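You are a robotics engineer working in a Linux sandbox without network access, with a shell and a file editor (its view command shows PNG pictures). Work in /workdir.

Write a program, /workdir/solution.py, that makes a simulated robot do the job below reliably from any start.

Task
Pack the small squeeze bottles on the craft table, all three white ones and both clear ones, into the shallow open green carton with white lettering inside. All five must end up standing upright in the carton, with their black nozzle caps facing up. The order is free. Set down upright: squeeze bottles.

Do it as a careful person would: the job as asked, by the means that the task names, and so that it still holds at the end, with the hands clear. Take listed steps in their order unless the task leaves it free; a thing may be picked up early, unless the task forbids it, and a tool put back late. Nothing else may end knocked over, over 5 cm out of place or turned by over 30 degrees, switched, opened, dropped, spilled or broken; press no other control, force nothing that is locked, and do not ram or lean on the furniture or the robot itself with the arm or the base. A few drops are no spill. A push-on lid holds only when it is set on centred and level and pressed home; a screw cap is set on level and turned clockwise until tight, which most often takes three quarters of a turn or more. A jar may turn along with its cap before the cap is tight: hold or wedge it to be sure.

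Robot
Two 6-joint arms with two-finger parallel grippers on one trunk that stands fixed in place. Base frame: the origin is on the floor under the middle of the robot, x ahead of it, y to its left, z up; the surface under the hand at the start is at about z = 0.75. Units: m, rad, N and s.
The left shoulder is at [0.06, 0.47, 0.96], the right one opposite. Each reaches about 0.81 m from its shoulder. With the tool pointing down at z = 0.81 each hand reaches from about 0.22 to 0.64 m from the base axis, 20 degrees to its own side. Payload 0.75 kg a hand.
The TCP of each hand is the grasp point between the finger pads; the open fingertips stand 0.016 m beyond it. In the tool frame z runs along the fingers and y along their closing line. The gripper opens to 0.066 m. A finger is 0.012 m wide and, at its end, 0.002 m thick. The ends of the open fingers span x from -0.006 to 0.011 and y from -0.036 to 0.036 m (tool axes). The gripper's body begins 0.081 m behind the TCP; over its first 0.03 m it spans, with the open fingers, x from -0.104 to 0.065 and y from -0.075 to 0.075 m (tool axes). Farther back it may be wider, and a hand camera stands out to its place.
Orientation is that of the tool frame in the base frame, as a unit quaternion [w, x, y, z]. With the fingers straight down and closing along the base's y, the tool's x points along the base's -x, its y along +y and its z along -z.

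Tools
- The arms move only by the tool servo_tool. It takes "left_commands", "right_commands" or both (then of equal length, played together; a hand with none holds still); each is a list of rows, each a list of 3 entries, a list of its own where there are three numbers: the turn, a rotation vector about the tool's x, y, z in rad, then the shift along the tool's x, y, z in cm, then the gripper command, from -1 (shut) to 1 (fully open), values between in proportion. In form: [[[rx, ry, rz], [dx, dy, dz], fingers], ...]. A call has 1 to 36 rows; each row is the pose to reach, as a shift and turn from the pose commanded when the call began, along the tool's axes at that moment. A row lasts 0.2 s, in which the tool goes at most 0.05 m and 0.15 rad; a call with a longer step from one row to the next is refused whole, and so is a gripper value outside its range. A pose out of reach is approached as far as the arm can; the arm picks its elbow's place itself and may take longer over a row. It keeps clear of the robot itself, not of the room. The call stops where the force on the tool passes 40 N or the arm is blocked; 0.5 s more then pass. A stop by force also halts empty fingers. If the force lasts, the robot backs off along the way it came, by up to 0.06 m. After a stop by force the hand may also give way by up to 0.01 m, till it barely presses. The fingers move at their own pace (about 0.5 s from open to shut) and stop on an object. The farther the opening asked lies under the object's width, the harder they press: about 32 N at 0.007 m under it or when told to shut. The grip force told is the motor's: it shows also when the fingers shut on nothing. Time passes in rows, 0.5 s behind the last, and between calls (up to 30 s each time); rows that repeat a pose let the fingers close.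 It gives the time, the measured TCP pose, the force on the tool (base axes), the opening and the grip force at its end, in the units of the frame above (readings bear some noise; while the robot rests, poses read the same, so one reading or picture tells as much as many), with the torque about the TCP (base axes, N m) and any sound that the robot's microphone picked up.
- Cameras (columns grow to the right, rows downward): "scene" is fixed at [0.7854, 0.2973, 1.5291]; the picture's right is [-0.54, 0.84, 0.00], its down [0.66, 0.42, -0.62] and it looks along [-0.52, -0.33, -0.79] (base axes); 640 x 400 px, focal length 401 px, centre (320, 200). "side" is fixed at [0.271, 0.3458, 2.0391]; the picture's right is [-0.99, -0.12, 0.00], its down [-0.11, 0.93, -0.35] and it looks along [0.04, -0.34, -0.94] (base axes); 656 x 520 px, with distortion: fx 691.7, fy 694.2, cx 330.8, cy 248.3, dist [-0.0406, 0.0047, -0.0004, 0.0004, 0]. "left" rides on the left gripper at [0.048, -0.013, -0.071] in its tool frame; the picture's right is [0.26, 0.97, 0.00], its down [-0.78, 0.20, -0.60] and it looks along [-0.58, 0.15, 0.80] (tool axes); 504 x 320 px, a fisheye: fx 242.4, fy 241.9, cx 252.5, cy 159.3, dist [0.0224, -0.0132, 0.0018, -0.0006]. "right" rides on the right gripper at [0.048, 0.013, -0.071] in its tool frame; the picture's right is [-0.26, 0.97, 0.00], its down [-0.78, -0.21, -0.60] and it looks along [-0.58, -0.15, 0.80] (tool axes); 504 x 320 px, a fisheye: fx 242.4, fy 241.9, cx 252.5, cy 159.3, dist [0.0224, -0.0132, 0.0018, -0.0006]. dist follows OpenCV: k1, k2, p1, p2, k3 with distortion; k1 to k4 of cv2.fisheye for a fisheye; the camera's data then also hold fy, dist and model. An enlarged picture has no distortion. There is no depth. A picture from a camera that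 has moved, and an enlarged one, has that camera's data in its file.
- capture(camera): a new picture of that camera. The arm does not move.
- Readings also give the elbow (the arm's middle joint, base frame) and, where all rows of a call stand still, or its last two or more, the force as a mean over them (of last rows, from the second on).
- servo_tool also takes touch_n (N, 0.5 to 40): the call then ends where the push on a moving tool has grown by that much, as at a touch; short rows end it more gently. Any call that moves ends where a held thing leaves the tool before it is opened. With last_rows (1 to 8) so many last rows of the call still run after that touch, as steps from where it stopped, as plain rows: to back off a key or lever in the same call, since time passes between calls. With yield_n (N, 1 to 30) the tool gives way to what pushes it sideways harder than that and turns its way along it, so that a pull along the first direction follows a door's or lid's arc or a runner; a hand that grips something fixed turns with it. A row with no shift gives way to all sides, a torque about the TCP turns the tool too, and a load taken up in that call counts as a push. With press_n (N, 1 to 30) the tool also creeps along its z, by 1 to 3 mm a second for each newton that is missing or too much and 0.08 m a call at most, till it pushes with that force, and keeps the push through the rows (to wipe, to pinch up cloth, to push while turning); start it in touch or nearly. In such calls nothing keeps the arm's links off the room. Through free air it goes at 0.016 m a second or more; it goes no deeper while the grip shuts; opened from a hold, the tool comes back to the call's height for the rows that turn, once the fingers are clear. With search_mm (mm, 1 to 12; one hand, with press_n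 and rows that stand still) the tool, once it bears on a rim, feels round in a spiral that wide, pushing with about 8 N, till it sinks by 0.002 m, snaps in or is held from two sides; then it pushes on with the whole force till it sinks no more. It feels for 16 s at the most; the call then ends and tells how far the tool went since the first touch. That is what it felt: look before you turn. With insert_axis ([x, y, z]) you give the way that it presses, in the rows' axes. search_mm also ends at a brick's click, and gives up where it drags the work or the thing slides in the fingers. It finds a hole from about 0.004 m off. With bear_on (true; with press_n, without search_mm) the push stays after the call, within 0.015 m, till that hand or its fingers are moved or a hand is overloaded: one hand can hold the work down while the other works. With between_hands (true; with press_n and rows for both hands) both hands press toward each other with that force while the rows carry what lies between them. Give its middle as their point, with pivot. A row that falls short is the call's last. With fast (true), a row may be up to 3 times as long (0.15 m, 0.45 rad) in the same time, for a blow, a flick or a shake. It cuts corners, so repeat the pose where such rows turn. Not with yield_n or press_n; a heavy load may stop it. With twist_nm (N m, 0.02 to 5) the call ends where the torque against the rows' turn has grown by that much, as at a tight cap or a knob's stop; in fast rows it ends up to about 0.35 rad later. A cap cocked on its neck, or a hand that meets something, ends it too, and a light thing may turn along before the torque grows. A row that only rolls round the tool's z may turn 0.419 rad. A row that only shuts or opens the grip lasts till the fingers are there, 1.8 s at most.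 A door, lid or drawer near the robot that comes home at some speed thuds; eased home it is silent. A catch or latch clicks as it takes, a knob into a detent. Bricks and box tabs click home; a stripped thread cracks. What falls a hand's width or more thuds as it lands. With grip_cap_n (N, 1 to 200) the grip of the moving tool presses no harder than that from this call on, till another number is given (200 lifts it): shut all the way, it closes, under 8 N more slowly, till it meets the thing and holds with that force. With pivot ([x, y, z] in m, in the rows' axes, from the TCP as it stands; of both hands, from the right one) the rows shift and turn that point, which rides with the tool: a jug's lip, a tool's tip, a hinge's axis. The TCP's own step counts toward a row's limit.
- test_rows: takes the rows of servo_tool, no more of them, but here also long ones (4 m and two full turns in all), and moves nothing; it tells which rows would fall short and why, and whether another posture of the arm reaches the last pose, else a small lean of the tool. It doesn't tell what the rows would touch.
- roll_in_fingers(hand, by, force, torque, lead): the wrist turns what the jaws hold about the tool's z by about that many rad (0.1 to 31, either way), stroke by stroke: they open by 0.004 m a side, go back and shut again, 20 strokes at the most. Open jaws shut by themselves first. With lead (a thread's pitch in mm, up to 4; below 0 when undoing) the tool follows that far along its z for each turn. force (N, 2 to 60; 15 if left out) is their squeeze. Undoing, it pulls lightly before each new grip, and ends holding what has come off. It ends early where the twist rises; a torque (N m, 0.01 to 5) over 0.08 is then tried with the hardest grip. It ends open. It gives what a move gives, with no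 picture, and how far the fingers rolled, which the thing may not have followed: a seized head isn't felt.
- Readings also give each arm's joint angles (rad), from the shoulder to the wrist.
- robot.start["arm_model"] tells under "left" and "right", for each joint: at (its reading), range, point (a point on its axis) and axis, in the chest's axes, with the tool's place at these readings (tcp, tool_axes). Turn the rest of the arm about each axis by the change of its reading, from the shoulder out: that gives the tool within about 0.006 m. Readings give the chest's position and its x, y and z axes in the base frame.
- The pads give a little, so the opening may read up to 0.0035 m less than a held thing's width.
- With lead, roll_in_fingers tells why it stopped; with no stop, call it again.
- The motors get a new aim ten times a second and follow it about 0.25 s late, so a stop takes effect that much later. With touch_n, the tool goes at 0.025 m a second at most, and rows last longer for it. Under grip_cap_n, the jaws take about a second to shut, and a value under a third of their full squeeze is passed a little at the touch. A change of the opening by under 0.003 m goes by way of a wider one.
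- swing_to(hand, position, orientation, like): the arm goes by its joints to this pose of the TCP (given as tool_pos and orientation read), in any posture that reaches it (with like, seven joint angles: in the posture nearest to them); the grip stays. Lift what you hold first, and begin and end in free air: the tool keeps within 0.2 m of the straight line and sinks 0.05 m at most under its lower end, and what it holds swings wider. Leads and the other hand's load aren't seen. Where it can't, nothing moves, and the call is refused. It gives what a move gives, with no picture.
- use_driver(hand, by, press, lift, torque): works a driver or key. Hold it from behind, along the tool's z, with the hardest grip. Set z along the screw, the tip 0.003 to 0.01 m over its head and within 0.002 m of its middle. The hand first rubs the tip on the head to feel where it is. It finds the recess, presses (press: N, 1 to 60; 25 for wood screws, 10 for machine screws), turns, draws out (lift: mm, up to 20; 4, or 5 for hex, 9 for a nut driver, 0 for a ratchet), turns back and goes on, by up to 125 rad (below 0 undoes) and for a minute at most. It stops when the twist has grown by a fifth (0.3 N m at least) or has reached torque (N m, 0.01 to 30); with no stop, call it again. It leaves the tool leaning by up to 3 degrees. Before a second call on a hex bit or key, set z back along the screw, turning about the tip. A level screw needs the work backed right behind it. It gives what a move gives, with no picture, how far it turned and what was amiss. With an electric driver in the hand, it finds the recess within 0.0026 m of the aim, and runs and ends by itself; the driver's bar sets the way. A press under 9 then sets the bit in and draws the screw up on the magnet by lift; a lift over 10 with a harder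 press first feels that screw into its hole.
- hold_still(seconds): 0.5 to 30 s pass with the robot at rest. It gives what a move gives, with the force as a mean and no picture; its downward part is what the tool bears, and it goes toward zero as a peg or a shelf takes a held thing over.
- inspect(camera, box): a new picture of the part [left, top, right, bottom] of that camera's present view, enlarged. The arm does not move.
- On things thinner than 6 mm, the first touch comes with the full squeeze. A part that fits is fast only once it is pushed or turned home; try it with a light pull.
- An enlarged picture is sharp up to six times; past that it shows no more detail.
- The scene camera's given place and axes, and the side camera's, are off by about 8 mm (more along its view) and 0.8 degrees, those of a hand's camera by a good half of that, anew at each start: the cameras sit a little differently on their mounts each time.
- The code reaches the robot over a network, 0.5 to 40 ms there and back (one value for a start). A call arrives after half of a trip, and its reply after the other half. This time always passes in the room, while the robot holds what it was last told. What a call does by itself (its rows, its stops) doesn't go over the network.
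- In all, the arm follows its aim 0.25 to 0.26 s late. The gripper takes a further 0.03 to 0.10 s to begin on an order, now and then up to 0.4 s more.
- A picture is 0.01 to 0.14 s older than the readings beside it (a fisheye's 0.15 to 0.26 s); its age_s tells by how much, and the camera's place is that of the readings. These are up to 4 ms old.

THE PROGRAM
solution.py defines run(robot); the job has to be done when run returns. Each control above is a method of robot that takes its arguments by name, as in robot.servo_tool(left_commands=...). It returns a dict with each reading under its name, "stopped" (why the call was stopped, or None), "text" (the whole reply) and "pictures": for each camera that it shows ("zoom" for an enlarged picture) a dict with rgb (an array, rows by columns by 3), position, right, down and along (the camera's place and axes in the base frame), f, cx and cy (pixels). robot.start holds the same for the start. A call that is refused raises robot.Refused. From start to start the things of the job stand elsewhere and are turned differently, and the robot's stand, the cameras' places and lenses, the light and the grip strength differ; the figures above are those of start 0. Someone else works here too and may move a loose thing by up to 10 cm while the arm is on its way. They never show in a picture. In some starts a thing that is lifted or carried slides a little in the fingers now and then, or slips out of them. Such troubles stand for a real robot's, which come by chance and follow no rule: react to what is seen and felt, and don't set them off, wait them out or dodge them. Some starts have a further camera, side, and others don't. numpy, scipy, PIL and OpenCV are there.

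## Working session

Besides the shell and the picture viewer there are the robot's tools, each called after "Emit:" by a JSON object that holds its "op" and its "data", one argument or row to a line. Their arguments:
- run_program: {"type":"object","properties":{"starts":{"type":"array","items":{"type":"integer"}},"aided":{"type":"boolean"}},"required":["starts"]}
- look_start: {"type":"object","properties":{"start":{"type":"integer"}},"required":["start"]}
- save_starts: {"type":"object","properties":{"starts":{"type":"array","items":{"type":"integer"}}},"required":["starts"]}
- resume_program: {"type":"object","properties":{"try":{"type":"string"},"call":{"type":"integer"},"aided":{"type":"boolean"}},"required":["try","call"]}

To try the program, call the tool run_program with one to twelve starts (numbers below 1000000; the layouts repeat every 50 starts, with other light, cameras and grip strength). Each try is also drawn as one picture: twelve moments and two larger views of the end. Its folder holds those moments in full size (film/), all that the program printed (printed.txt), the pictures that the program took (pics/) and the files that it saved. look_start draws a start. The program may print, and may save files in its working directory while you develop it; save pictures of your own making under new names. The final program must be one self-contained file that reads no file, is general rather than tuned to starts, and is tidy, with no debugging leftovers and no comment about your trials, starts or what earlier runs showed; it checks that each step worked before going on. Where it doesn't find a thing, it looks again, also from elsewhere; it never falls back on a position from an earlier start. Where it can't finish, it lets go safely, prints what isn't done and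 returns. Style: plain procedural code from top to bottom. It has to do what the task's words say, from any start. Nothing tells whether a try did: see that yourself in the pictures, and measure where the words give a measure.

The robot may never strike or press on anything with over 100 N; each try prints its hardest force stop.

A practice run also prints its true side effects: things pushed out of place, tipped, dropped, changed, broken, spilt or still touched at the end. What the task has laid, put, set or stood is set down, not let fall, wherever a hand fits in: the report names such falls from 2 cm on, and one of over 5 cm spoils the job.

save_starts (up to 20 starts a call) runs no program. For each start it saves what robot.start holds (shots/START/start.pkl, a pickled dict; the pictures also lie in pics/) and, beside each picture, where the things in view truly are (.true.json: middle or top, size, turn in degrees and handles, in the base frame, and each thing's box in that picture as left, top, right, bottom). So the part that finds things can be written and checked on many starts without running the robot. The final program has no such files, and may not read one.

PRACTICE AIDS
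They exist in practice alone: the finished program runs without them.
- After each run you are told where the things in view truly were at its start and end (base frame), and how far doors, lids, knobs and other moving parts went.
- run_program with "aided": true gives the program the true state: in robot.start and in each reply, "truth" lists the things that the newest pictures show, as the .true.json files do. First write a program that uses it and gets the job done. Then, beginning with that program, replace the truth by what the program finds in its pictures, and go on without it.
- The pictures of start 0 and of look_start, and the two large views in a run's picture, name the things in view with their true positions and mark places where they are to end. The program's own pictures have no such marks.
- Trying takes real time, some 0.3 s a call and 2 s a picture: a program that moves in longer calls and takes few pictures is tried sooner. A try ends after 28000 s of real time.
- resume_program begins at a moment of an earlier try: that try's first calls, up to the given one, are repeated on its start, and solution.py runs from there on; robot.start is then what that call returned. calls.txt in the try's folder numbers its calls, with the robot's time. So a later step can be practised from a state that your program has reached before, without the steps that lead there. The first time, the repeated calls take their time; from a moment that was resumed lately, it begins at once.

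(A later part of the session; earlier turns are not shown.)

```bash
cd /workdir; ls; ls runs | tail -20; wc -l dev/v4.py; cat dev/wrap.py dev/drop.py
```

```text
dev
f_scene.pkl
f_side.pkl
fixedset.pkl
handset.pkl
heldset.pkl
lay.py
lookset.pkl
m.png
m_after.png
m_high.png
m_low.png
m_scene.png
m_side.png
o0.pkl
o0.txt
o1.pkl
o1.txt
pics
runs
shots
solution.py
start0
t1.py
t10.py
t11.py
t12.py
t13.py
t14.py
t15.py
t16.py
t2.py
t20.py
t21.py
t22.py
t23.py
t24.py
t25.py
t26.py
t27.py
t28.py
t29.py
t3.py
t30.py
t31.py
t4.py
t5.py
t6.py
t7.py
t8.py
t9.py
009_start108
009_start112
009_start117
009_start118
009_start119
010_start150
010_start152
010_start153
010_start155
010_start156
010_start157
011_start0
012_start200
012_start201
012_start202
012_start206
012_start209
012_start211
012_start213
012_start215
1143 dev/v4.py


# ---- dev wrapper
import pickle as _pk, builtins as _b, traceback as _tb, time as _tm
np.set_printoptions(precision=4, suppress=True, linewidth=200)
_LOG=[];_TXT=[];_NOW=[0.0]
def dbg(*a):
    _TXT.append('%6.1f #%d '%(_NOW[0],len(_LOG))+' '.join(('%.4g'%x if isinstance(x,float) else str(x)) for x in a))
def print(*a):
    dbg('PRINT',*a);_b.print(*a)
class _P:
    def __init__(s,r): s._r=r;s.start=r.start;s.Refused=r.Refused;s.truth=r.start.get('truth')
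    def __getattr__(s,n):
        def f(**k):
            r=getattr(s._r,n)(**k)
            _NOW[0]=r.get('time',_NOW[0])
            if r.get('truth') is not None: s.truth=r['truth']
            e=dict(r);e['call']=n;e['args']={a:(b[-1] if a.endswith('commands') else b) for a,b in k.items()}
            e['pictures']={c:{a:(b if a!='rgb' else cv2.imencode('.png',b)[1]) for a,b in p.items()} for c,p in r.get('pictures',{}).items()}
            _LOG.append(e)
            if r.get('stopped'): dbg('STOPPED',r['stopped'])
            return r
        return f
_run=run
def run(robot):
    e=dict(robot.start);e['call']='start';e['args']={};e['pictures']={c:{a:(b if a!='rgb' else cv2.imencode('.png',b)[1]) for a,b in p.items()} for c,p in e['pictures'].items()};_LOG.append(e)
    try: _run(_P(robot))
    except Exception:
        dbg(_tb.format_exc());_b.print(_tb.format_exc()[-600:])
    finally:
        _pk.dump(_LOG,open('log.pkl','wb'));open('dbg.txt','w').write('\n'.join(_TXT)+'\n')

# ---- dev: induced drops
_co=carry_over;_N=[0]
def carry_over(robot,step):
    hand=step['hand'];_N[0]+=1
    rng=np.random.default_rng(int(robot.start['pictures']['scene']['rgb'].sum())+_N[0])
    if _N[0] in (2,5):
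        a=aim(hand);b=at_height(carry_pose(step,0),TRAVEL);t=rng.uniform(0,1)
        p=a+(b-a)*t
        move(robot,hand,p,0.035);dbg('RECOVER induced drop',t,p)
        fingers(robot,hand,0.045);fingers(robot,hand,SHUT)
        return False
    return _co(robot,step)
ROUNDS=16
```

```bash
cd /workdir; sed -n 1,560p dev/v4.py
```

```text
"""Packs the five squeeze bottles upright into the shallow green carton.

A fixed camera maps the table before every step, which also checks the step before. The hand cameras guide
each grasp and set-down. A pose is [x, y, z, heading, bank, tilt]; a bottle is a pair (foot, axis).
"""
import functools
import itertools

import cv2
import numpy as np
from scipy import ndimage
from scipy.optimize import least_squares
from scipy.spatial.transform import Rotation

UP = np.array([0.0, 0.0, 1.0])
HANDS = ("left", "right")
BOTTLES = 5
ROUNDS = 30

# Heights and sizes of the table, the carton (half length, half width) and a bottle.
TABLE, FLOOR, RIM = 0.75, 0.774, 0.786
CARTON = np.array([0.109, 0.0735])
RADIUS, MIDDLE, COLLAR = 0.018, 0.05, 0.086

# The arm, its finger openings and the choices open to the planner.
LINK, WRIST, SPAN = 0.303, 0.2, 0.588
TRAVEL, STAND_OFF = 0.985, 0.925
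SHUT, LOOSE, WIDE, FULL = 0.0, 0.048, 0.06, 0.066
TILTS = np.radians([0, 10, 20, 28, 36, 45, 55, 65])
RAISING, TURNING = np.radians([-55, -45, 45, 55, 65]), np.radians([75, 90, 105])
SPINS = np.radians(np.arange(-180, 180, 15))
SLOTS = np.array(list(itertools.product(np.linspace(-0.069, 0.069, 7), (-0.033, 0, 0.033))))
SLOPES = (0, 0.28, 0.55)
TOO_COSTLY, LEFT_OUT = 45.0, 250.0
HANDY = np.array([0.36, 0.0])
LOOKOUTS = np.array([(x, y, TABLE) for y in (0.1, -0.1, 0.34, -0.34) for x in (0.32, 0.56)])

# A bottle's silhouette (radius, height, rounding, slope, part) and the two rims of its black cap.
LOWER, CAP, UPPER, NOZZLE, BODY = range(5)
PROFILE = [(11.5, 81, 0, 0, CAP), (11.5, 85, 0, 0, CAP), (11.5, 89, 0, 0, CAP), (11.5, 90, 4.4, 30, CAP),
           (11.5, 90, 4.4, 50, CAP), (5.3, 104, 0, 8, NOZZLE), (4.8, 110, 0, 8, NOZZLE), (3.2, 117, 0, 12, NOZZLE),
           (18, 65, 13, 15, BODY), *[(18, z, 0, 0, BODY) for z in (8, 20, 32, 44, 54, 62)],
           *[(18, 2.2, 2.2, slope, BODY) for slope in (-30, -55, -78)]]
CONTOUR = np.array([(r / 1e3, z / 1e3, rounding / 1e3, np.radians(90 + side * (slope - 90)), part)
                    for r, z, rounding, slope, part in PROFILE for side in (1, -1)]).T
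ARCS = np.array([(0.01135, 0.078, np.radians(a), 1, LOWER) for a in range(-66, 67, 22)]
                + [(0.0069, 0.0945, np.radians(a), -1, UPPER) for a in range(-50, 51, 25)]).T
PART = np.r_[CONTOUR[4], ARCS[4]]

# Points along the carton's walls, and the way that each wall faces.
WALLS, FACING = np.array([(n + t * n[::-1], n) for n in np.array([(1, 0), (-1, 0), (0, 1), (0, -1)])
                          for t in np.linspace(-0.92, 0.92, 10 if n[0] else 14)]).transpose(1, 0, 2)

# Scores that a fitted outline needs.
SURE, LIKELY, FAINT = 0.72, 0.6, 0.42

arms = {}


# ---------------------------------------------------------------- geometry

def length(v):
    return np.linalg.norm(v, axis=-1)


def unit(v):
    return v / (length(v)[..., None] + 1e-12)


def angle(a, b):
    return np.arccos(np.clip((a * b).sum(-1), -1, 1))


def turn(vector):
    return Rotation.from_rotvec(vector).as_matrix()


def turn_between(a, b):
    return turn(unit(np.cross(a, b)) * angle(a, b))


def mesh(*axes):
    return np.stack(np.meshgrid(*axes, indexing="ij"), -1).reshape(-1, len(axes))


def in_carton(carton, local):
    return np.r_[carton[:2], FLOOR] + local @ turn(carton[2] * UP)[:, :2].T


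def beyond_walls(carton, points):
    return np.abs((points[..., :2] - carton[:2]) @ turn(carton[2] * UP)[:2, :2]) - CARTON


def upright(bottle):
    return bottle[1][2] > 0.9


def packed(bottle):
    return upright(bottle) and bottle[0][2] > (TABLE + FLOOR) / 2


def middle(bottle):
    return bottle[0] + MIDDLE * bottle[1]


def apart(a, b):
    return length((middle(a) - middle(b))[:2])


def body_gap(a, b):
    """The gap between two bottles, seen from above."""
    first, second = (foot[:2] + np.linspace(0.015, 0.105, 5)[:, None] * axis[:2] for foot, axis in (a, b))
    return length(first[:, None] - second).min() - 2 * RADIUS


# ---------------------------------------------------------------- pictures

def project(cam, points):
    d = points - cam["position"]
    x, y, z = d @ cam["right"], d @ cam["down"], d @ cam["along"]
    k = cam.get("dist")
    if cam.get("model") == "fisheye":
        r = np.hypot(x, y) + 1e-9
        t = np.arctan2(r, z)
        q = t * t
        s = t * (1 + q * (k[0] + q * (k[1] + q * (k[2] + q * k[3])))) / r
        x, y = x * s, y * s
    else:
        x, y = x / np.maximum(z, 1e-3), y / np.maximum(z, 1e-3)
        if k is not None:
            q = x * x + y * y
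            s = 1 + q * (k[0] + q * (k[1] + q * k[4]))
            x, y = (x * s + 2 * k[2] * x * y + k[3] * (q + 2 * x * x),
                    y * s + 2 * k[3] * x * y + k[2] * (q + 2 * y * y))
    return np.stack([cam["cx"] + cam["f"] * x, cam["cy"] + cam.get("fy", cam["f"]) * y], -1)


def carried(cam, position, rot=np.eye(3)):
    return dict(cam, position=position + rot @ cam["position"], **{k: rot @ cam[k] for k in ("right", "down", "along")})


def develop(picture):
    """Adds the maps that outlines are matched against: brightness, greenness and edge direction."""
    rgb = cv2.GaussianBlur(picture["rgb"].astype(np.float32), (0, 0), 0.6)
    grey = rgb.mean(2)
    exposure = float(np.percentile(grey, 75))
    dy, dx = np.gradient(rgb, axis=(0, 1))
    flow = cv2.GaussianBlur(np.stack([dx * dx - dy * dy, 2 * dx * dy, dx * dx + dy * dy], 2).sum(3), (0, 0), 0.7)
    return dict(picture, colour=rgb, light=np.log(grey + 15), bright=np.clip(5 * grey / exposure - 2, 0, 1),
                green=100 * (rgb[..., 1] - rgb[..., 0]) / exposure, flow=flow[..., :2] / (flow[..., 2:] + 12))


def sample(image, pixels):
    grid = pixels.astype(np.float32) - 0.5
    return np.concatenate([cv2.remap(image, grid[i:i + 30000], None, cv2.INTER_LINEAR, borderValue=(np.nan,) * 3)
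                           for i in range(0, len(grid), 30000)])


def contrast(image, pixels, normals, reach):
    return np.nan_to_num(sample(image, pixels + reach * normals) - sample(image, pixels - reach * normals))


def climb(score, x, steps, rounds):
    """Pattern search for the highest score, halving the steps each round."""
    ways = mesh(*[(0, -step, step) for step in steps])
    for _ in range(rounds):
        for _ in range(8):
            best = score(x + ways).argmax()
            x = x + ways[best]
            if best == 0:
                break
        ways = ways / 2
    return x


def snap(outline, strength, x, prior, reaches):
    """Pulls an outline onto the strongest edges within each reach (pixels) in turn."""
    for reach in reaches:
        pixels, normals = outline(x[None])
        across = np.arange(-reach, reach + 0.01, 0.25)
        found = strength(pixels + across[:, None, None] * normals, normals, 1)
        best = across[found.argmax(0)]
        weight = np.clip(found.max(0), 0, 1) * (np.abs(best) < reach)
        edges = pixels + best[:, None] * normals

        def misfit(x):
            off = np.nan_to_num(((outline(x[None])[0] - edges) * normals).sum(-1)[0]) / (0.25 * reach)
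            return np.r_[weight * off * (1 + off ** 2) ** -0.4, prior(x[None])[0]]

        x = least_squares(misfit, x, x_scale=0.01, max_nfev=8).x
    return x


def mount_shift(cam):
    """How far a hand camera (given in tool axes) sits off its stated place, from the open fingers' outline."""
    corners = np.array([[0.0122, 0.0477, -0.0086], [0.0082, 0.0334, 0.0164],
                        [-0.0019, 0.0332, 0.0164], [-0.0139, 0.0363, -0.0186]])
    points, ahead = [], []
    for side, (i, count) in itertools.product((-1, 1), enumerate((8, 3, 8))):
        a, b = corners[i] * [1, side, 1], corners[i + 1] * [1, side, 1]
        points += [a + (b - a) * (k + 0.5) / count for k in range(count)]
        ahead += [side * unit(b - a) * 0.001] * count
    points = np.array(points)
    outward = unit(project(cam, points + ahead) - project(cam, points))[:, ::-1] * [-1, 1]

    def score(shifts, reach):
        return np.tanh(3 * contrast(cam["light"], project(cam, points - shifts[:, None]), outward, reach)).mean(1)

    grid = mesh(*[np.arange(-0.014, 0.0141, 0.002)] * 3)
    shifts = np.array([climb(lambda x: score(x, 1.2), x, [0.001] * 3, 4) for x in grid[np.argsort(-score(grid, 3))[:20]]])
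    return shifts[score(shifts, 1.2).argmax()]


# ---------------------------------------------------------------- bottles in a picture

def bottle_outline(cam, feet, axes):
    """Pixels and outward normals of the outlines that bottles in these poses would show."""
    axes = np.broadcast_to(axes, feet.shape)
    eye = cam["position"] - feet
    height = (eye * axes).sum(1, keepdims=True)
    front = eye - height * axes
    away = length(front)[:, None] + 1e-6
    frame = np.stack([front / away, np.cross(axes, front / away), axes], 1)
    r, z, rounding, slope, _ = CONTOUR
    rise = np.arctan2(height - z, away)
    forward = np.minimum(r / away, 1) * (np.cos(slope) * np.cos(rise)) ** 2 - np.sin(slope) * np.sin(rise)
    normals = np.stack(np.broadcast_arrays(forward, np.cos(slope), np.sin(slope) * np.cos(rise)), -1)
    points = z[:, None] * UP + (r - rounding)[:, None] * unit(normals * [1, 1, 0]) + rounding[:, None] * normals
    r, z, a, sign, _ = ARCS
    out = sign[:, None] * unit(np.stack([(height - z) * np.cos(a), (height - z) * np.sin(a), r - away * np.cos(a)], -1))
    rims = np.broadcast_to(np.stack([r * np.cos(a), r * np.sin(a), z], -1), out.shape)
    points = feet[:, None] + np.concatenate([points, rims], 1) @ frame
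    pixels = project(cam, points)
    return pixels, unit(project(cam, points + 0.001 * np.concatenate([normals, out], 1) @ frame) - pixels)


def edge_reach(cam, points):
    return np.clip(0.002 * cam["f"] / length(cam["position"] - points), 1, 3.5)


def bottle_score(cam, feet, axes):
    """Near 1 where a dark cap lies between a lighter nozzle and body, with edges running along the outline."""
    pixels, normals = bottle_outline(cam, feet, axes)
    step = np.tanh(2 * contrast(cam["light"], pixels, normals, edge_reach(cam, feet + COLLAR * axes)[:, None, None]))
    flow, (nx, ny) = np.nan_to_num(sample(cam["flow"], pixels)), np.moveaxis(normals, -1, 0)
    along = flow[..., 0] * (nx * nx - ny * ny) + 2 * flow[..., 1] * nx * ny
    lower, sides, upper = (step[:, PART == part].mean(1) for part in (LOWER, CAP, UPPER))
    return (0.15 * (lower + sides + upper + np.minimum(lower, upper))
            + sum(weight * along[:, PART == part].mean(1) for part, weight in ((CAP, 0.1), (NOZZLE, 0.05), (BODY, 0.25))))


def bottle_edges(cam, pixels, normals, reach):
    step = contrast(cam["colour"], pixels, normals, reach)
    return np.where(PART < NOZZLE, step.mean(-1), length(step) / 1.7) / 20


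def fit_bottle(cam, bottle, prior):
    """The best fitting bottle near a guess, and its score. The prior gives misfits in standard deviations."""
    foot, axis = bottle
    collar = foot + COLLAR * axis
    view = unit(cam["position"] - collar)
    side = unit(np.cross(axis, view))

    def pose(x):
        axes = unit(axis + x[:, 3:] @ [side, np.cross(side, axis)])
        return collar + x[:, :3] @ [side, np.cross(view, side), view] - COLLAR * axes, axes

    x = climb(lambda x: bottle_score(cam, *pose(x)) - 0.004 * (prior(*pose(x)) ** 2).sum(1), np.zeros(5),
              [0.0015, 0.0015, 0.04 * length(cam["position"] - collar), 0.05, 0.05], 2)
    x = snap(lambda x: bottle_outline(cam, *pose(x)), functools.partial(bottle_edges, cam), x,
             lambda x: prior(*pose(x)), (edge_reach(cam, collar) + 1, 2, 1.5))
    feet, axes = pose(x[None])
    return (feet[0], axes[0]), bottle_score(cam, feet, axes)[0]


def resting(guess, pivot, lean, drop, slide):
    """Prior for a bottle that rests as guessed, seen by a camera that may be turned a little about the pivot."""
    foot, axis = guess

    def prior(feet, axes):
        shift = feet + MIDDLE * axes - middle(guess)
        if not upright(guess):
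            return np.c_[shift / [slide, slide, 3 * drop], (axes - axis) / [0.2, 0.2, 3 * lean]]
        return np.c_[shift[:, :2] / slide, (((feet - pivot) * axes).sum(1) + pivot[2] - foot[2]) / drop, axes[:, :2] / lean]

    return prior


def best_guesses(cam, feet, axes, count):
    """The best scoring of these bottles, each with its cap at another place in the picture."""
    scores, collars = bottle_score(cam, feet, axes), feet + COLLAR * axes
    pixels, guesses = project(cam, collars), []
    while len(guesses) < count and scores.max() > (0.3 if guesses else -1):
        best = scores.argmax()
        guesses.append((feet[best], axes[best]))
        scores[length(pixels - pixels[best]) < 4 * edge_reach(cam, collars[best])] = -1
    return guesses


def bottles_near(cam, bottle, radius, rise, prior, count):
    """Fits from a guess and from the best few places around it."""
    steps = np.arange(-radius, radius + 1e-4, 0.002)
    feet = bottle[0] + mesh(steps, steps, np.linspace(-rise, rise, 5))
    guesses = best_guesses(cam, feet, np.broadcast_to(bottle[1], feet.shape), count)
    return [fit_bottle(cam, guess, prior) for guess in guesses + [bottle]]


def dark_caps(cam, carton, axes):
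    """Feet and axes of the bottles, resting in the carton or on the table, whose caps would lie on dark spots."""
    height = COLLAR * axes[0, 2] + RADIUS * length(axes[0, :2])
    collars = mesh(np.arange(0.12, 0.82, 0.0025), np.arange(-0.62, 0.62, 0.0025), [FLOOR + height])
    sight = collars - cam["position"]
    outside = beyond_walls(carton, collars).max(1) > -0.014
    collars[outside] += sight[outside] * (TABLE - FLOOR) / sight[outside, 2:]
    views, found = unit(-sight[length(sight) < cam["range"]]), []
    collars = collars[length(sight) < cam["range"]]
    for axis in axes:
        front = unit(views - np.outer(views @ axis, axis))
        cap, nozzle, shoulder = sample(cam["light"], project(cam, np.stack(
            [collars + r * front + z * axis for r, z in ((0.011, 0.001), (0.004, 0.014), (0.017, -0.017))], 1))).T
        feet = collars[(nozzle - cap > 0.1) & (shoulder - cap > 0.2)] - COLLAR * axis
        found.append(np.c_[feet, np.broadcast_to(axis, feet.shape)])
    return np.hsplit(np.concatenate(found), 2)


def same_cap(cam, a, b):
    first, second = (foot + COLLAR * axis - cam["position"] for foot, axis in (a, b))
    return length(np.cross(unit(first), second)) < 0.012


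def find_bottles(cam, carton, slopes=()):
    """Fits of everything like a bottle that stands, or has fallen and lies at one of the slopes; the best first."""
    fits, distinct = [], []
    fallen = [turn(np.outer(SPINS, UP)) @ [np.cos(slope), 0, np.sin(slope)] for slope in slopes]
    for axes in [UP[None]] + fallen:
        feet, axes = dark_caps(cam, carton, axes)
        for guess in best_guesses(cam, feet, axes, 12) if len(feet) else []:
            (foot, axis), score = fit_bottle(cam, guess, resting(guess, guess[0], cam["lean"], 0.1 * cam["lean"], 1))
            fits.append(((foot, UP), score) if upright(guess) else ((foot, axis), score - 0.1 * abs(axis[2])))
    for bottle, score in sorted(fits, key=lambda fit: -fit[1]):
        if not any(same_cap(cam, bottle, other) for other, _ in distinct):
            distinct.append((bottle, score))
    return distinct


# ---------------------------------------------------------------- the carton in a picture

def carton_outline(cam, carton, pivot, x):
    """Silhouettes of a carton (x, y, yaw) shifted by x[:, :3], with the camera turned about the pivot by x[:, 3:]."""
    rot = turn(x[:, 3:])
    frame = turn(carton[2] * UP).T @ rot
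    centre = pivot + (np.r_[carton[:2], TABLE] + x[:, :3] - pivot)[:, None] @ rot
    eye = (cam["position"] - centre) @ frame.transpose(0, 2, 1)
    near = ((eye[..., :2] - WALLS * CARTON) * FACING).sum(-1) > 0
    points = centre + WALLS * CARTON @ frame[:, :2] + np.where(near, 0, RIM - TABLE)[..., None] * frame[:, 2:]
    pixels = project(cam, points)
    along = unit(project(cam, points + 0.001 * FACING[:, ::-1] * [-1, 1] @ frame[:, :2]) - pixels)
    return pixels, along[..., ::-1] * [-1, 1]


def carton_edges(cam, pixels, normals, reach):
    table = np.nan_to_num(sample(cam["bright"], pixels + (reach + 1) * normals))
    return -contrast(cam["green"], pixels, normals, reach) * table / 15


def carton_score(cam, carton, pivot=TABLE * UP, x=np.zeros((1, 6)), reach=2):
    return np.tanh(carton_edges(cam, *carton_outline(cam, carton, pivot, x), reach) / 1.5).mean(1)


def fit_carton(cam, carton, pivot, spread, grid):
    """The best x for carton_outline, from a grid of guesses and with these standard deviations, and its score."""
    reach = np.clip(0.005 * cam["f"] / length(cam["position"] - np.r_[carton[:2], FLOOR]), 2, 8)

    def score(x, reach):
        return carton_score(cam, carton, pivot, x, reach) - 0.003 * ((x / spread) ** 2).sum(1)

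    x = climb(lambda x: score(x, 0.6 * reach), grid[score(grid, reach).argmax()],
              np.minimum(spread, [0.003] * 3 + [0.02] * 3), 2)
    x = snap(functools.partial(carton_outline, cam, carton, pivot), functools.partial(carton_edges, cam), x,
             lambda x: x / spread, (reach, 0.5 * reach + 1, 2))
    return x, carton_score(cam, carton, pivot, x[None])[0]


def find_carton(cam):
    """Tries the carton's outline all around the green parts of the table, since glare may whiten half of it."""
    xs, ys = np.arange(0.2, 0.8, 0.008), np.arange(-0.45, 0.45, 0.008)
    centres = mesh(xs, ys, [FLOOR])
    ring = np.array([turn(a * UP)[0] * r for a in np.arange(0, 6.2, 0.4) for r in (0.03, 0.06)])
    green = (sample(cam["green"], project(cam, centres[:, None] + ring)) > 6).mean(1)
    seeds = (green > 0.6 * green.max()).reshape(len(xs), -1)
    centres = centres[ndimage.binary_dilation(seeds, iterations=10).ravel()]
    if not len(centres):
        return np.zeros(3), 0
    yaws = np.radians(range(0, 180, 6))
    scores = [carton_score(cam, np.r_[0, 0, yaw], x=np.c_[centres[:, :2], np.zeros((len(centres), 4))], reach=3) for yaw in yaws]
    i, j = np.unravel_index(np.argmax(scores), np.shape(scores))
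    x, score = fit_carton(cam, np.r_[centres[j, :2], yaws[i]], np.r_[centres[j, :2], TABLE],
                          np.array([0.05, 0.05, 0.015, 1e-4, 1e-4, 0.3]), np.zeros((1, 6)))
    sight = np.r_[centres[j, :2], FLOOR] + x[:3] @ turn(x[5] * UP) - cam["position"]
    centre = cam["position"] + sight * (FLOOR - cam["position"][2]) / sight[2]
    return np.r_[centre[:2], yaws[i] - x[5]], score


# ---------------------------------------------------------------- moving an arm

def read(reply):
    for hand, arm in arms.items():
        w, x, y, z = reply[hand + "_orientation"]
        arm.update(pos=np.array(reply[hand + "_tool_pos"]), rot=Rotation.from_quat([x, y, z, w]).as_matrix(),
                   width=reply[hand + "_gripper_width"])


def set_up(robot):
    """Per arm: 'offset' leads from the map to its readings, 'skew' from its read attitude to the true one."""
    for hand in HANDS:
        shoulder = np.add(robot.start["arm_model"][hand]["point"][1], robot.start["chest position"])
        arms[hand] = dict(shoulder=shoulder, offset=np.zeros(3), skew=np.eye(3), aligned_on=None,
                          opening=FULL, load=None, origin=None, astray=False, parked=False, failures=[])
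    read(robot.start)
    for hand, arm in arms.items():
        cam = carried(develop(robot.start["pictures"][hand]), -arm["rot"].T @ arm["pos"], arm["rot"].T)
        cam = carried(cam, mount_shift(cam))
        arm.update(aim=(arm["pos"], arm["rot"]), mount={k: cam[k] for k in ("position", "right", "down", "along")})


def attitude(poses):
    rots = Rotation.from_euler("ZXY", poses[..., 3:].reshape(-1, 3) * [1, 1, -1]).as_matrix() * [-1, 1, -1]
    return rots.reshape(poses.shape[:-1] + (3, 3))


def bearing(hand, points):
    out = points[..., :2] - arms[hand]["shoulder"][:2]
    return np.arctan2(out[..., 1], out[..., 0])


def pose_of(hand, points, rots):
    swerve = (np.arctan2(-rots[..., 0, 1], rots[..., 1, 1]) - bearing(hand, points) + np.pi) % (2 * np.pi) - np.pi
    angles = [bearing(hand, points) + swerve, np.arcsin(np.clip(rots[..., 2, 1], -1, 1)),
              np.arctan2(-rots[..., 2, 0], -rots[..., 2, 2])]
    return np.concatenate([points, np.stack(angles, -1)], -1)


def aim(hand):
    position, rot = arms[hand]["aim"]
    return pose_of(hand, position, rot @ arms[hand]["skew"])


def present_pose(hand):
    arm = arms[hand]
    return pose_of(hand, arm["pos"], arm["rot"] @ arm["skew"])


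def shifted(poses, shift):
    return np.concatenate([poses[..., :3] + shift, poses[..., 3:]], -1)


def at_height(poses, z):
    return shifted(poses, (z - poses[..., 2:3]) * UP)


def backed(poses, distance):
    return shifted(poses, -distance * attitude(poses)[..., 2])


def stand_off(poses):
    steepness = np.maximum(-attitude(poses)[..., 2:, 2], 0.1)
    return backed(poses, np.clip((STAND_OFF - poses[..., 2:3]) / steepness, 0, 0.2))


def beside(hand, swing):
    """A pose close to the shoulder, swung outward by this angle."""
    shoulder = arms[hand]["shoulder"]
    heading = swing * np.sign(shoulder[1])
    return np.r_[shoulder + turn(heading * UP) @ [0.23, 0, 0.1], heading, 0, 0]


def rows(hand, path):
    arm = arms[hand]
    start, axes = arm["aim"]
    turns = Rotation.from_matrix(axes.T @ attitude(path) @ arm["skew"].T).as_rotvec()
    return {hand + "_commands": [[rotation.tolist(), shift.tolist(), 2 * arm["opening"] / FULL - 1]
                                 for rotation, shift in zip(turns, 100 * (path[:, :3] - start) @ axes)]}


def move(robot, hand, pose, step=0.04, hold=0, **options):
    """Goes straight to a pose, easing in and out. False if the robot stopped the move."""
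    arm, start = arms[hand], aim(hand)
    change = pose - start
    count = int(np.ceil(1.5 * max(length(change[:3]) / step, np.abs(change[3:]).sum() / 0.145, 1e-3)))
    t = np.minimum(np.arange(1, count + hold + 1) / count, 1)
    arm["parked"] = False
    for path in np.array_split(start + (t * t * (3 - 2 * t))[:, None] * change, int(np.ceil(len(t) / 36))):
        reply = robot.servo_tool(**rows(hand, path), **options)
        read(reply)
        dbg("move", hand, path[-1], "err", np.round(1000 * (arm["pos"] - path[-1, :3]), 1), "F", reply[hand + "_wrist_force"], "w", arm["width"], [l for l in reply["text"].split("\n") if "out of reach" in l] or "")
        arm["aim"] = path[-1, :3], attitude(path[-1]) @ arm["skew"].T
        if reply["stopped"] or "out of reach" in reply["text"]:
            arm.update(aim=(arm["pos"], arm["rot"]), astray=True)
            return not reply["stopped"] and length(pose[:3] - arm["pos"]) < 0.02
    return True


def settle(robot, hand, pose, tolerance):
    """Goes to a pose and makes up for how far the soft arm trails. False if it is held back."""
    arm = arms[hand]
    for _ in range(3):
        lag = arm["aim"][0] - arm["pos"] if length(pose[:3] - arm["pos"]) < 0.06 else -0.005 * UP
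        if not move(robot, hand, shifted(pose, np.clip(lag, -0.015, [0.015, 0.015, 0.03])), 0.025):
            return False
        if length(pose[:3] - arm["pos"]) < tolerance:
            break
    return length(pose[:3] - arm["pos"]) < tolerance + 0.006


def fingers(robot, hand, opening):
    arms[hand]["opening"] = opening
    return move(robot, hand, aim(hand), hold=5 if opening == SHUT else 3, grip_cap_n=20)


def holding(hand):
    arm = arms[hand]
    if arm["width"] < RADIUS:
        arm["load"] = None
    return arm["load"] is not None


def set_out(robot, hand, pose):
    """From the parking place to a pose, coming down to it from above all the bottles."""
    return all(move(robot, hand, point, 0.048) for point in (beside(hand, 0), at_height(pose, max(pose[2], TRAVEL)), pose))


def regain_posture(robot, hand, pose):
    """After a stop or a move out of reach, brings the arm back to its elbow-up posture."""
    arm = arms[hand]
    rot = attitude(pose) @ arm["skew"].T
    x, y, z, w = Rotation.from_matrix(rot).as_quat()
    try:
        read(robot.swing_to(hand=hand, position=pose[:3].tolist(), orientation=[w, x, y, z], like=[0, -0.4, 0, 2, 0, 1.5, 0]))
        arm.update(aim=(pose[:3], rot), astray=False)
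    except robot.Refused as refusal:
        print(f"The {hand} arm keeps its posture: {refusal}")


def park(robot, hand):
    """Backs out, rises and swings aside, out of the cameras' way. A bottle in the hand stays there."""
    arm = arms[hand]
    if arm["parked"]:
        return
    if aim(hand)[2] < STAND_OFF - 0.01 and not holding(hand):
        move(robot, hand, shifted(stand_off(aim(hand)), 0.015 * UP), 0.02)
    for _ in range(3):
        if aim(hand)[2] >= TRAVEL or move(robot, hand, at_height(aim(hand), TRAVEL + 0.015)):
            break
    if not holding(hand):
        arm["opening"] = FULL
    ready = beside(hand, 0)
    move(robot, hand, ready, 0.048)
    if arm["astray"]:
        regain_posture(robot, hand, ready)
    arm["parked"] = move(robot, hand, beside(hand, 1.05), 0.048)
```

```bash
cd /workdir; sed -n 560,900p dev/v4.py
```

```text
    arm["parked"] = move(robot, hand, beside(hand, 1.05), 0.048)


# ---------------------------------------------------------------- what an arm can do, and at what cost

def strain(hand, poses):
    """Cost of the arm's posture at each pose: infinite near full stretch, a straight wrist or a joint's end."""
    rot = attitude(poses) @ arms[hand]["skew"].T
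    wrist = poses[..., :3] - WRIST * rot[..., 2] - arms[hand]["shoulder"]
    span, out, side = length(wrist), unit(wrist), unit(np.cross(UP, wrist))
    slope = np.arccos(np.minimum(span / (2 * LINK), 1))[..., None]
    forearm = out * np.cos(slope) - np.cross(out, side) * np.sin(slope)
    hinge = unit(np.cross(forearm, rot[..., 2]))
    bend, roll, spin = angle(forearm, rot[..., 2]), angle(hinge, side), angle(hinge, rot[..., 1])
    possible = (length(wrist[..., :2]) > 0.1) & (span < SPAN) & (bend > 0.25) & (bend < 2.1) & (roll < 2.2) & (spin < 2.8)
    cost = (np.maximum(span - 0.555, 0) / 0.02) ** 2 + (np.maximum(0.55 - bend, 0) / 0.2) ** 2 + (roll / 1.7) ** 4
    return np.where(possible, cost, np.inf)


def gripper_balls(hand, opening):
    """Balls (x, y, z, radius in tool axes) that cover the fingers, their rail, the camera and the wrist."""
    balls = []
    for back, side, edge in itertools.product((0.002, 0.014, 0.028, 0.044, 0.062, 0.082), (-1, 1), (-1, 0, 1)):
        r = 0.002 + min(0.28 * back, 0.016)
        balls.append([0.003 + edge * (0.004 + 0.33 * min(back, 0.07) - r / 2), side * (opening / 2 + r), 0.016 - back, r])
    balls += [[x, y, -0.099, 0.018] for x in (-0.018, 0.018) for y in np.linspace(-0.066, 0.066, 7)]
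    across = arms[hand]["mount"]["position"][1]
    balls += [[0.051, across, -0.076, 0.016], [0.048, across, -0.097, 0.018]]
    balls += [[-0.078, 0, -0.108, 0.03], [-0.05, 0, -0.13, 0.025]] + [[0, 0, z, 0.045] for z in (-0.14, -0.17, -0.2)]
    return np.array(balls)


def swept(hand, poses, opening):
    """Centres and radii of the gripper's balls all along its way in to each pose."""
    balls = gripper_balls(hand, opening)
    centres = poses[..., None, :3] + balls[:, :3] @ attitude(poses).swapaxes(-1, -2)
    way_out = (stand_off(poses) - poses)[..., None, :3]
    stages = (0, 0.12, 0.25, 0.4, 0.55, 0.75, 1)
    return np.concatenate([centres + t * way_out for t in stages], -2), np.tile(balls[:, 3], len(stages))


def bottle_gap(balls, bottle):
    (centres, radii), (foot, axis) = balls, bottle
    along = (centres - foot) @ axis
    across = np.sqrt(np.maximum(((centres - foot) ** 2).sum(-1) - along ** 2, 0))
    gaps = [np.hypot(np.maximum(across - r, 0), along - np.clip(along, 0, top))
            for r, top in ((RADIUS, 0.072), (0.012, 0.094), (0.006, 0.123))]
    return (np.min(gaps, 0) - radii).min(-1)


def carton_gap(balls, carton):
    """Clearance from the carton's walls and floor, and from the table."""
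    centres, radii = balls
    beyond, z = beyond_walls(carton, centres), centres[..., 2]
    inside = beyond.max(-1) < 0
    walls = np.hypot(np.where(inside, beyond.max(-1), length(np.maximum(beyond, 0))), np.maximum(z - RIM, 0))
    return (np.minimum(walls, z - np.where(inside, FLOOR, TABLE)) - radii).min(-1)


def robot_gap(balls, hand):
    centres, radii = balls
    deck = np.hypot(np.maximum(centres[..., 0] - 0.175, 0), np.maximum(centres[..., 2] - 0.825, 0))
    column = length(centres[..., :2] - arms[hand]["shoulder"][:2]) - 0.09
    return (np.minimum(deck, column) - radii).min(-1)


def clearance(hand, pose, opening, bottles):
    """The least gap to the mapped bottles on the way in to a pose in the arm's readings."""
    balls = swept(hand, shifted(pose, -arms[hand]["offset"]), opening)
    return min([bottle_gap(balls, bottle) for bottle in bottles], default=1)


def crowding(gap):
    return 50.0 * (gap < 0.003) + 3 * (np.maximum(0.028 - gap, 0) / 0.02) ** 2


def grip_pose(hand, bottle, rots):
    """Pinches a standing bottle above its middle, a lying one with the fingertips just off the table."""
    foot, axis = bottle
    point = foot + (MIDDLE - 0.008 * rots[..., 2] @ axis)[..., None] * axis - 0.003 * rots[..., 0]
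    return pose_of(hand, point - (0 if upright(bottle) else 0.007 * rots[..., 2]), rots)


def options(bottle, tilts, opening, carton, others):
    """Costs, extra costs per other bottle, and poses of the grips on a bottle, by hand, tilt to its axis and spin."""
    foot, axis = bottle
    shape = (len(HANDS), len(tilts), len(SPINS))
    costs, blocks, poses = np.zeros(shape), np.zeros((len(others),) + shape), np.zeros(shape + (6,))
    grips = attitude(mesh([0], [0], [0], SPINS, [0], tilts)).reshape(len(SPINS), -1, 3, 3).swapaxes(0, 1)
    for i, (hand, arm) in enumerate(arms.items()):
        side = unit(np.cross(axis, 0.01 * (foot - arm["shoulder"]) - UP))
        poses[i] = grip_pose(hand, bottle, np.column_stack([np.cross(side, axis), side, axis]) @ grips)
        reached = shifted(poses[i], arm["offset"])
        stops = [shifted(reached, -0.015 * UP), stand_off(reached), at_height(reached, TRAVEL + 0.01)]
        costs[i] = (strain(hand, np.array(stops)).max(0) + 2 * angle(attitude(reached)[..., 2], -UP) ** 2
                    + 0.3 * (reached[..., 3] - bearing(hand, reached)) ** 2)
        for failure in arm["failures"]:
            change = poses[i] - failure
            costs[i] += 3 * (length(change * [12, 12, 12, 1, 1, 1]) < 0.45) + (length(change[..., :3]) < 0.04)
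        possible = np.isfinite(costs[i])
        if not possible.any():
            continue
        balls = swept(hand, poses[i][possible], opening)
        costs[i][possible] += (crowding(carton_gap(balls, carton) + 0.008)
                               + crowding(robot_gap((balls[0] + arm["offset"], balls[1]), hand) + 0.004))
        for n, other in enumerate(others):
            if 0.02 < apart(bottle, other) < 0.3:
                blocks[n, i][possible] = crowding(bottle_gap(balls, other))
    return costs, blocks, poses


def reachable(robot, hand, poses):
    """Asks the robot whether the arm can follow these mapped poses from its parking place."""
    stops = [aim(hand), beside(hand, 0)] + [shifted(pose, arms[hand]["offset"]) for pose in poses]
    path = np.array([a + (b - a) * t for a, b in zip(stops, stops[1:]) for t in (1 / 3, 2 / 3, 1)])
    try:
        text = robot.test_rows(**rows(hand, path))["text"]
        if "fall short" in text: dbg("UNREACHABLE", text)
        return "fall short" not in text
    except robot.Refused:
        return False


def confirm(robot, hand, take, put):
    """None if the arm can do both halves of a step, else 0 or 1 for the half that it can't."""
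    fetch = [] if holding(hand) else [at_height(stand_off(take), TRAVEL), stand_off(take), shifted(take, -0.015 * UP),
                                      at_height(take, TRAVEL + 0.01)]
    if reachable(robot, hand, fetch + [at_height(put, TRAVEL), shifted(put, -0.015 * UP), stand_off(put)]):
        return None
    return int(reachable(robot, hand, fetch))


def held_tilt(hand):
    x, _, z = arms[hand]["load"][1]
    return np.arctan2(-x, -z)


def held_options(hand, tilts, others):
    """Like options, for the bottle that is in this hand already."""
    costs = np.full((len(HANDS), len(tilts), 1), np.inf)
    costs[HANDS.index(hand), np.abs(tilts - held_tilt(hand)) < 0.12] = 0
    return costs, np.zeros((len(others),) + costs.shape), np.zeros(costs.shape + (6,))


def plan_packing(robot, carton, bottles, misplaced=None):
    """The first step of the cheapest way, over all orders, slots and grips, to pack the standing bottles."""
    loose = [bottle for bottle in bottles if upright(bottle) and (bottle is misplaced or not packed(bottle))]
    fixed = [bottle for bottle in bottles if not any(bottle is other for other in loose)]
    slots = [(foot, UP) for foot in in_carton(carton, SLOTS)]
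    slots = [slot for slot in slots if all(body_gap(slot, other) > 0.012 for other in fixed)]
    busy = list(filter(holding, HANDS))
    spots = [(arms[hand]["pos"], UP) for hand in busy] + loose + slots + fixed
    first_slot, first_fixed = len(busy) + len(loose), len(spots) - len(fixed)
    table = ([held_options(hand, TILTS, spots) for hand in busy] + [options(b, TILTS, WIDE, carton, spots) for b in loose]
             + [options(slot, TILTS, LOOSE, carton, spots) for slot in slots])
    gaps = np.array([[body_gap(a, b) for b in spots] for a in spots])

    @functools.lru_cache(None)
    def ways(spot, present):
        costs, blocks, _ = table[spot]
        costs = costs + blocks[list(present)].sum(0)
        if spot >= first_slot:
            costs = costs + crowding(gaps[spot, list(present)] - 0.004).sum()
        return costs.min(2), costs.argmin(2)

    @functools.lru_cache(None)
    def best(left, filled):
        total, choice = LEFT_OUT * len(left), None
        taken = filled + tuple(range(first_fixed, len(spots)))
        for bottle in left[:1] if left and left[0] < len(busy) else left:
            rest = tuple(n for n in left if n != bottle)
            take, take_spin = ways(bottle, rest + taken)
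            for slot in range(first_slot, first_fixed):
                if filled and gaps[slot, list(filled)].min() < 0.016:
                    continue
                put, put_spin = ways(slot, rest + taken)
                i, j = divmod((take + put).argmin(), len(TILTS))
                cost = take[i, j] + put[i, j]
                if cost < min(total, TOO_COSTLY):
                    cost += best(rest, tuple(sorted(filled + (slot,))))[0]
                    if cost < total:
                        total, choice = cost, ((bottle, (i, j, take_spin[i, j])), (slot, (i, j, put_spin[i, j])))
        return total, choice

    for _ in range(20):
        total, choice = best(tuple(range(first_slot)), ())
        if choice is None:
            break
        hand = HANDS[choice[0][1][0]]
        take, put = (table[spot][2][way] for spot, way in choice)
        dbg("plan", total, hand, take, put)
        fault = confirm(robot, hand, take, put)
        if fault is None:
            return dict(hand=hand, bottle=spots[choice[0][0]], take=take, goal=spots[choice[1][0]], put=put, total=total)
        spot, way = choice[fault]
        table[spot][0][way] = np.inf
        ways.cache_clear()
        best.cache_clear()
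    return None


def plan_room(robot, carton, bottles):
    """Like plan_packing, but moves a packed bottle too if that lets more of the others in."""
    step = plan_packing(robot, carton, bottles)
    waiting = sum(upright(bottle) and not packed(bottle) for bottle in bottles) + sum(map(holding, HANDS))
    total = step["total"] if step else LEFT_OUT * waiting
    if total < LEFT_OUT:
        return step
    others = [plan_packing(robot, carton, bottles, bottle) for bottle in filter(packed, bottles)]
    return min([other for other in others if other and other["total"] < total - TOO_COSTLY],
               key=lambda other: other["total"], default=step)


def plan_aside(robot, carton, bottles, movers, goals, tilts):
    """The cheapest step that takes one of the movers (None: the bottle in a hand) to one of the goals, or None."""
    goals = [goal for goal in goals if all(body_gap(goal, other) > 0.04 for other in bottles)]
    puts = [options(goal, tilts, LOOSE, carton, bottles) for goal in goals]
    choices = []
    for mover in movers:
        if mover is None:
            costs, blocks, takes = held_options(next(filter(holding, HANDS)), tilts, bottles)
        else:
            costs, blocks, takes = options(mover, tilts, WIDE, carton, bottles)
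        fetch = costs + blocks.sum(0)
        for goal, (costs, blocks, poses) in zip(goals, puts):
            leave = costs + blocks.sum(0) + 8 * length(middle(goal)[:2] - HANDY)
            for way in np.ndindex(fetch.shape[:2]):
                choices.append((fetch[way].min() + leave[way].min(), dict(
                    hand=HANDS[way[0]], bottle=mover, take=takes[way][fetch[way].argmin()],
                    goal=goal, put=poses[way][leave[way].argmin()])))
    refused = []
    for cost, step in sorted(choices, key=lambda choice: choice[0]):
        if cost > TOO_COSTLY or len(refused) > 20:
            break
        if not any(np.array_equal(pose, step[half]) for half in ("take", "put") for pose in refused):
            dbg("aside", cost, step)
            fault = confirm(robot, step["hand"], step["take"], step["put"])
            if fault is None:
                return step
            refused.append(step["put" if fault else "take"])
    return None


def plan(robot, carton, bottles):
    """The next step, or None. What has fallen or can't go straight into the carton goes by a bare spot on the table."""
    fallen = [bottle for bottle in bottles if not upright(bottle)]
    loose = [bottle for bottle in bottles if upright(bottle) and not packed(bottle)]
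    busy = list(filter(holding, HANDS))
    step = plan_room(robot, carton, bottles) if busy or not fallen else None
    if step or not (busy or fallen or loose):
        return step
    spots = bare_spots(fixed_view(robot, "scene"), carton)
    standing = [(spot, UP) for spot in spots]
    lying = [(spot + RADIUS * UP - MIDDLE * axis, axis) for spot in spots for axis in turn(np.outer((2.4, -2.4), UP))[:, 0]]
    aside = functools.partial(plan_aside, robot, carton, bottles)
    if busy:
        tilts = np.array([held_tilt(busy[0])])
        return aside([None], standing, tilts) or aside([None], lying, tilts)
    if fallen:
        return aside(fallen, standing, RAISING) or plan_room(robot, carton, bottles) or aside(fallen, lying, TURNING)
    return aside([bottle for bottle in loose if length(bottle[0][:2] - HANDY) > 0.15], standing, TILTS)


# ---------------------------------------------------------------- mapping the table

def fixed_view(robot, name):
    return dict(develop(robot.capture(camera=name)["pictures"][name]), name=name, range=2.0, lean=0.01)


def hand_view(robot, hand):
    """A picture from the resting hand, placed in the arm's own readings."""
    arm = arms[hand]
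    read(robot.hold_still(seconds=0.5))
    cam = dict(develop(robot.capture(camera=hand)["pictures"][hand]), name=hand, range=0.42, lean=0.04, **arm["mount"])
    return carried(cam, arm["pos"], arm["rot"] @ arm["skew"])


def look_down(robot, hand, spot, distance):
    """Takes an empty hand's picture of a spot on the table and leaves the hand there. None if it can't."""
    arm = arms[hand]
    poses = np.array([np.r_[spot + arm["offset"], bearing(hand, spot), 0, tilt] for tilt in (0.4, 0.6, 0.2, 0)])
    poses = shifted(backed(poses, distance), 0.035 * attitude(poses)[..., 0])
    poses = poses[np.isfinite(strain(hand, poses) + strain(hand, at_height(poses, TRAVEL))) & (poses[:, 2] > STAND_OFF)]
    if holding(hand) or not len(poses) or not set_out(robot, hand, poses[0]):
        return None
    return hand_view(robot, hand)


def align(hand, cam, carton, spread, grid, least):
    """Corrects an arm's offset and skew by where its camera sees the mapped carton."""
    arm = arms[hand]
    x, score = fit_carton(carried(cam, -arm["offset"]), carton, arm["pos"] - arm["offset"], np.array(spread), grid)
    dbg("align", hand, np.round(1000 * x[:3], 1), np.round(np.degrees(x[3:]), 1), score, "offset", np.round(1000 * (arm["offset"] + x[:3]), 1))
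    if score > least:
        arm["offset"] = arm["offset"] + x[:3]
        arm["skew"] = arm["rot"].T @ turn(x[3:]) @ arm["rot"] @ arm["skew"]
    return score > least


def align_arms(robot, carton):
    """Lets each free hand look at the carton, unless it has seen it in this place already."""
    steps, leans = np.arange(-0.052, 0.053, 0.004), (-0.05, 0, 0.05)
    for hand, arm in arms.items():
        for distance in (0.23, 0.29):
            if arm["aligned_on"] is not None and length(arm["aligned_on"] - carton[:2]) < 0.03:
                break
            cam = look_down(robot, hand, np.r_[carton[:2], TABLE], distance)
            if cam and align(hand, cam, carton, [0.02, 0.02, 0.006, 0.05, 0.05, 0.05],
                             mesh(steps, steps, [0], leans, leans, leans), 0.2):
                arm["aligned_on"] = carton[:2]
            park(robot, hand)


def views(robot):
    """Pictures of the table from more and more places: the fixed cameras first, then the hands."""
    for name in ("scene", "side"):
        if name in robot.start["pictures"]:
            yield fixed_view(robot, name)
    centres = [np.r_[arm["aligned_on"], TABLE] for arm in arms.values() if arm["aligned_on"] is not None]
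    visits = [(hand, spot) for spot in centres[:1] for hand in HANDS]
    for hand, spot in visits + [(HANDS[int(spot[1] < 0)], spot) for spot in LOOKOUTS]:
        cam = look_down(robot, hand, spot, 0.3)
        park(robot, hand)
        if cam:
            yield carried(cam, -arms[hand]["offset"])


def zoomed_score(robot, cam, bottle):
    """How well a doubtful bottle fits in an enlarged picture of a fixed camera."""
    (u, v), (height, width) = project(cam, middle(bottle) + 0.012 * bottle[1]), cam["light"].shape
    half = 0.11 * cam["f"] / length(cam["position"] - middle(bottle))
    box = np.clip([u - half, v - half, u + half, v + half], 0, [width, height] * 2).astype(int)
    zoom = develop(robot.inspect(camera=cam["name"], box=box.tolist())["pictures"]["zoom"])
    fits = bottles_near(dict(zoom, position=cam["position"]), bottle, 0.004, 0.002, resting(bottle, bottle[0], 0.02, 0.002, 1), 1)
    return max(score for _, score in fits)


def survey(robot):
    """The carton and the bottles that are in no hand; looks from further places while any is missing."""
    carton, bottles = None, []
    expected = BOTTLES - sum(holding(hand) for hand in HANDS)
```

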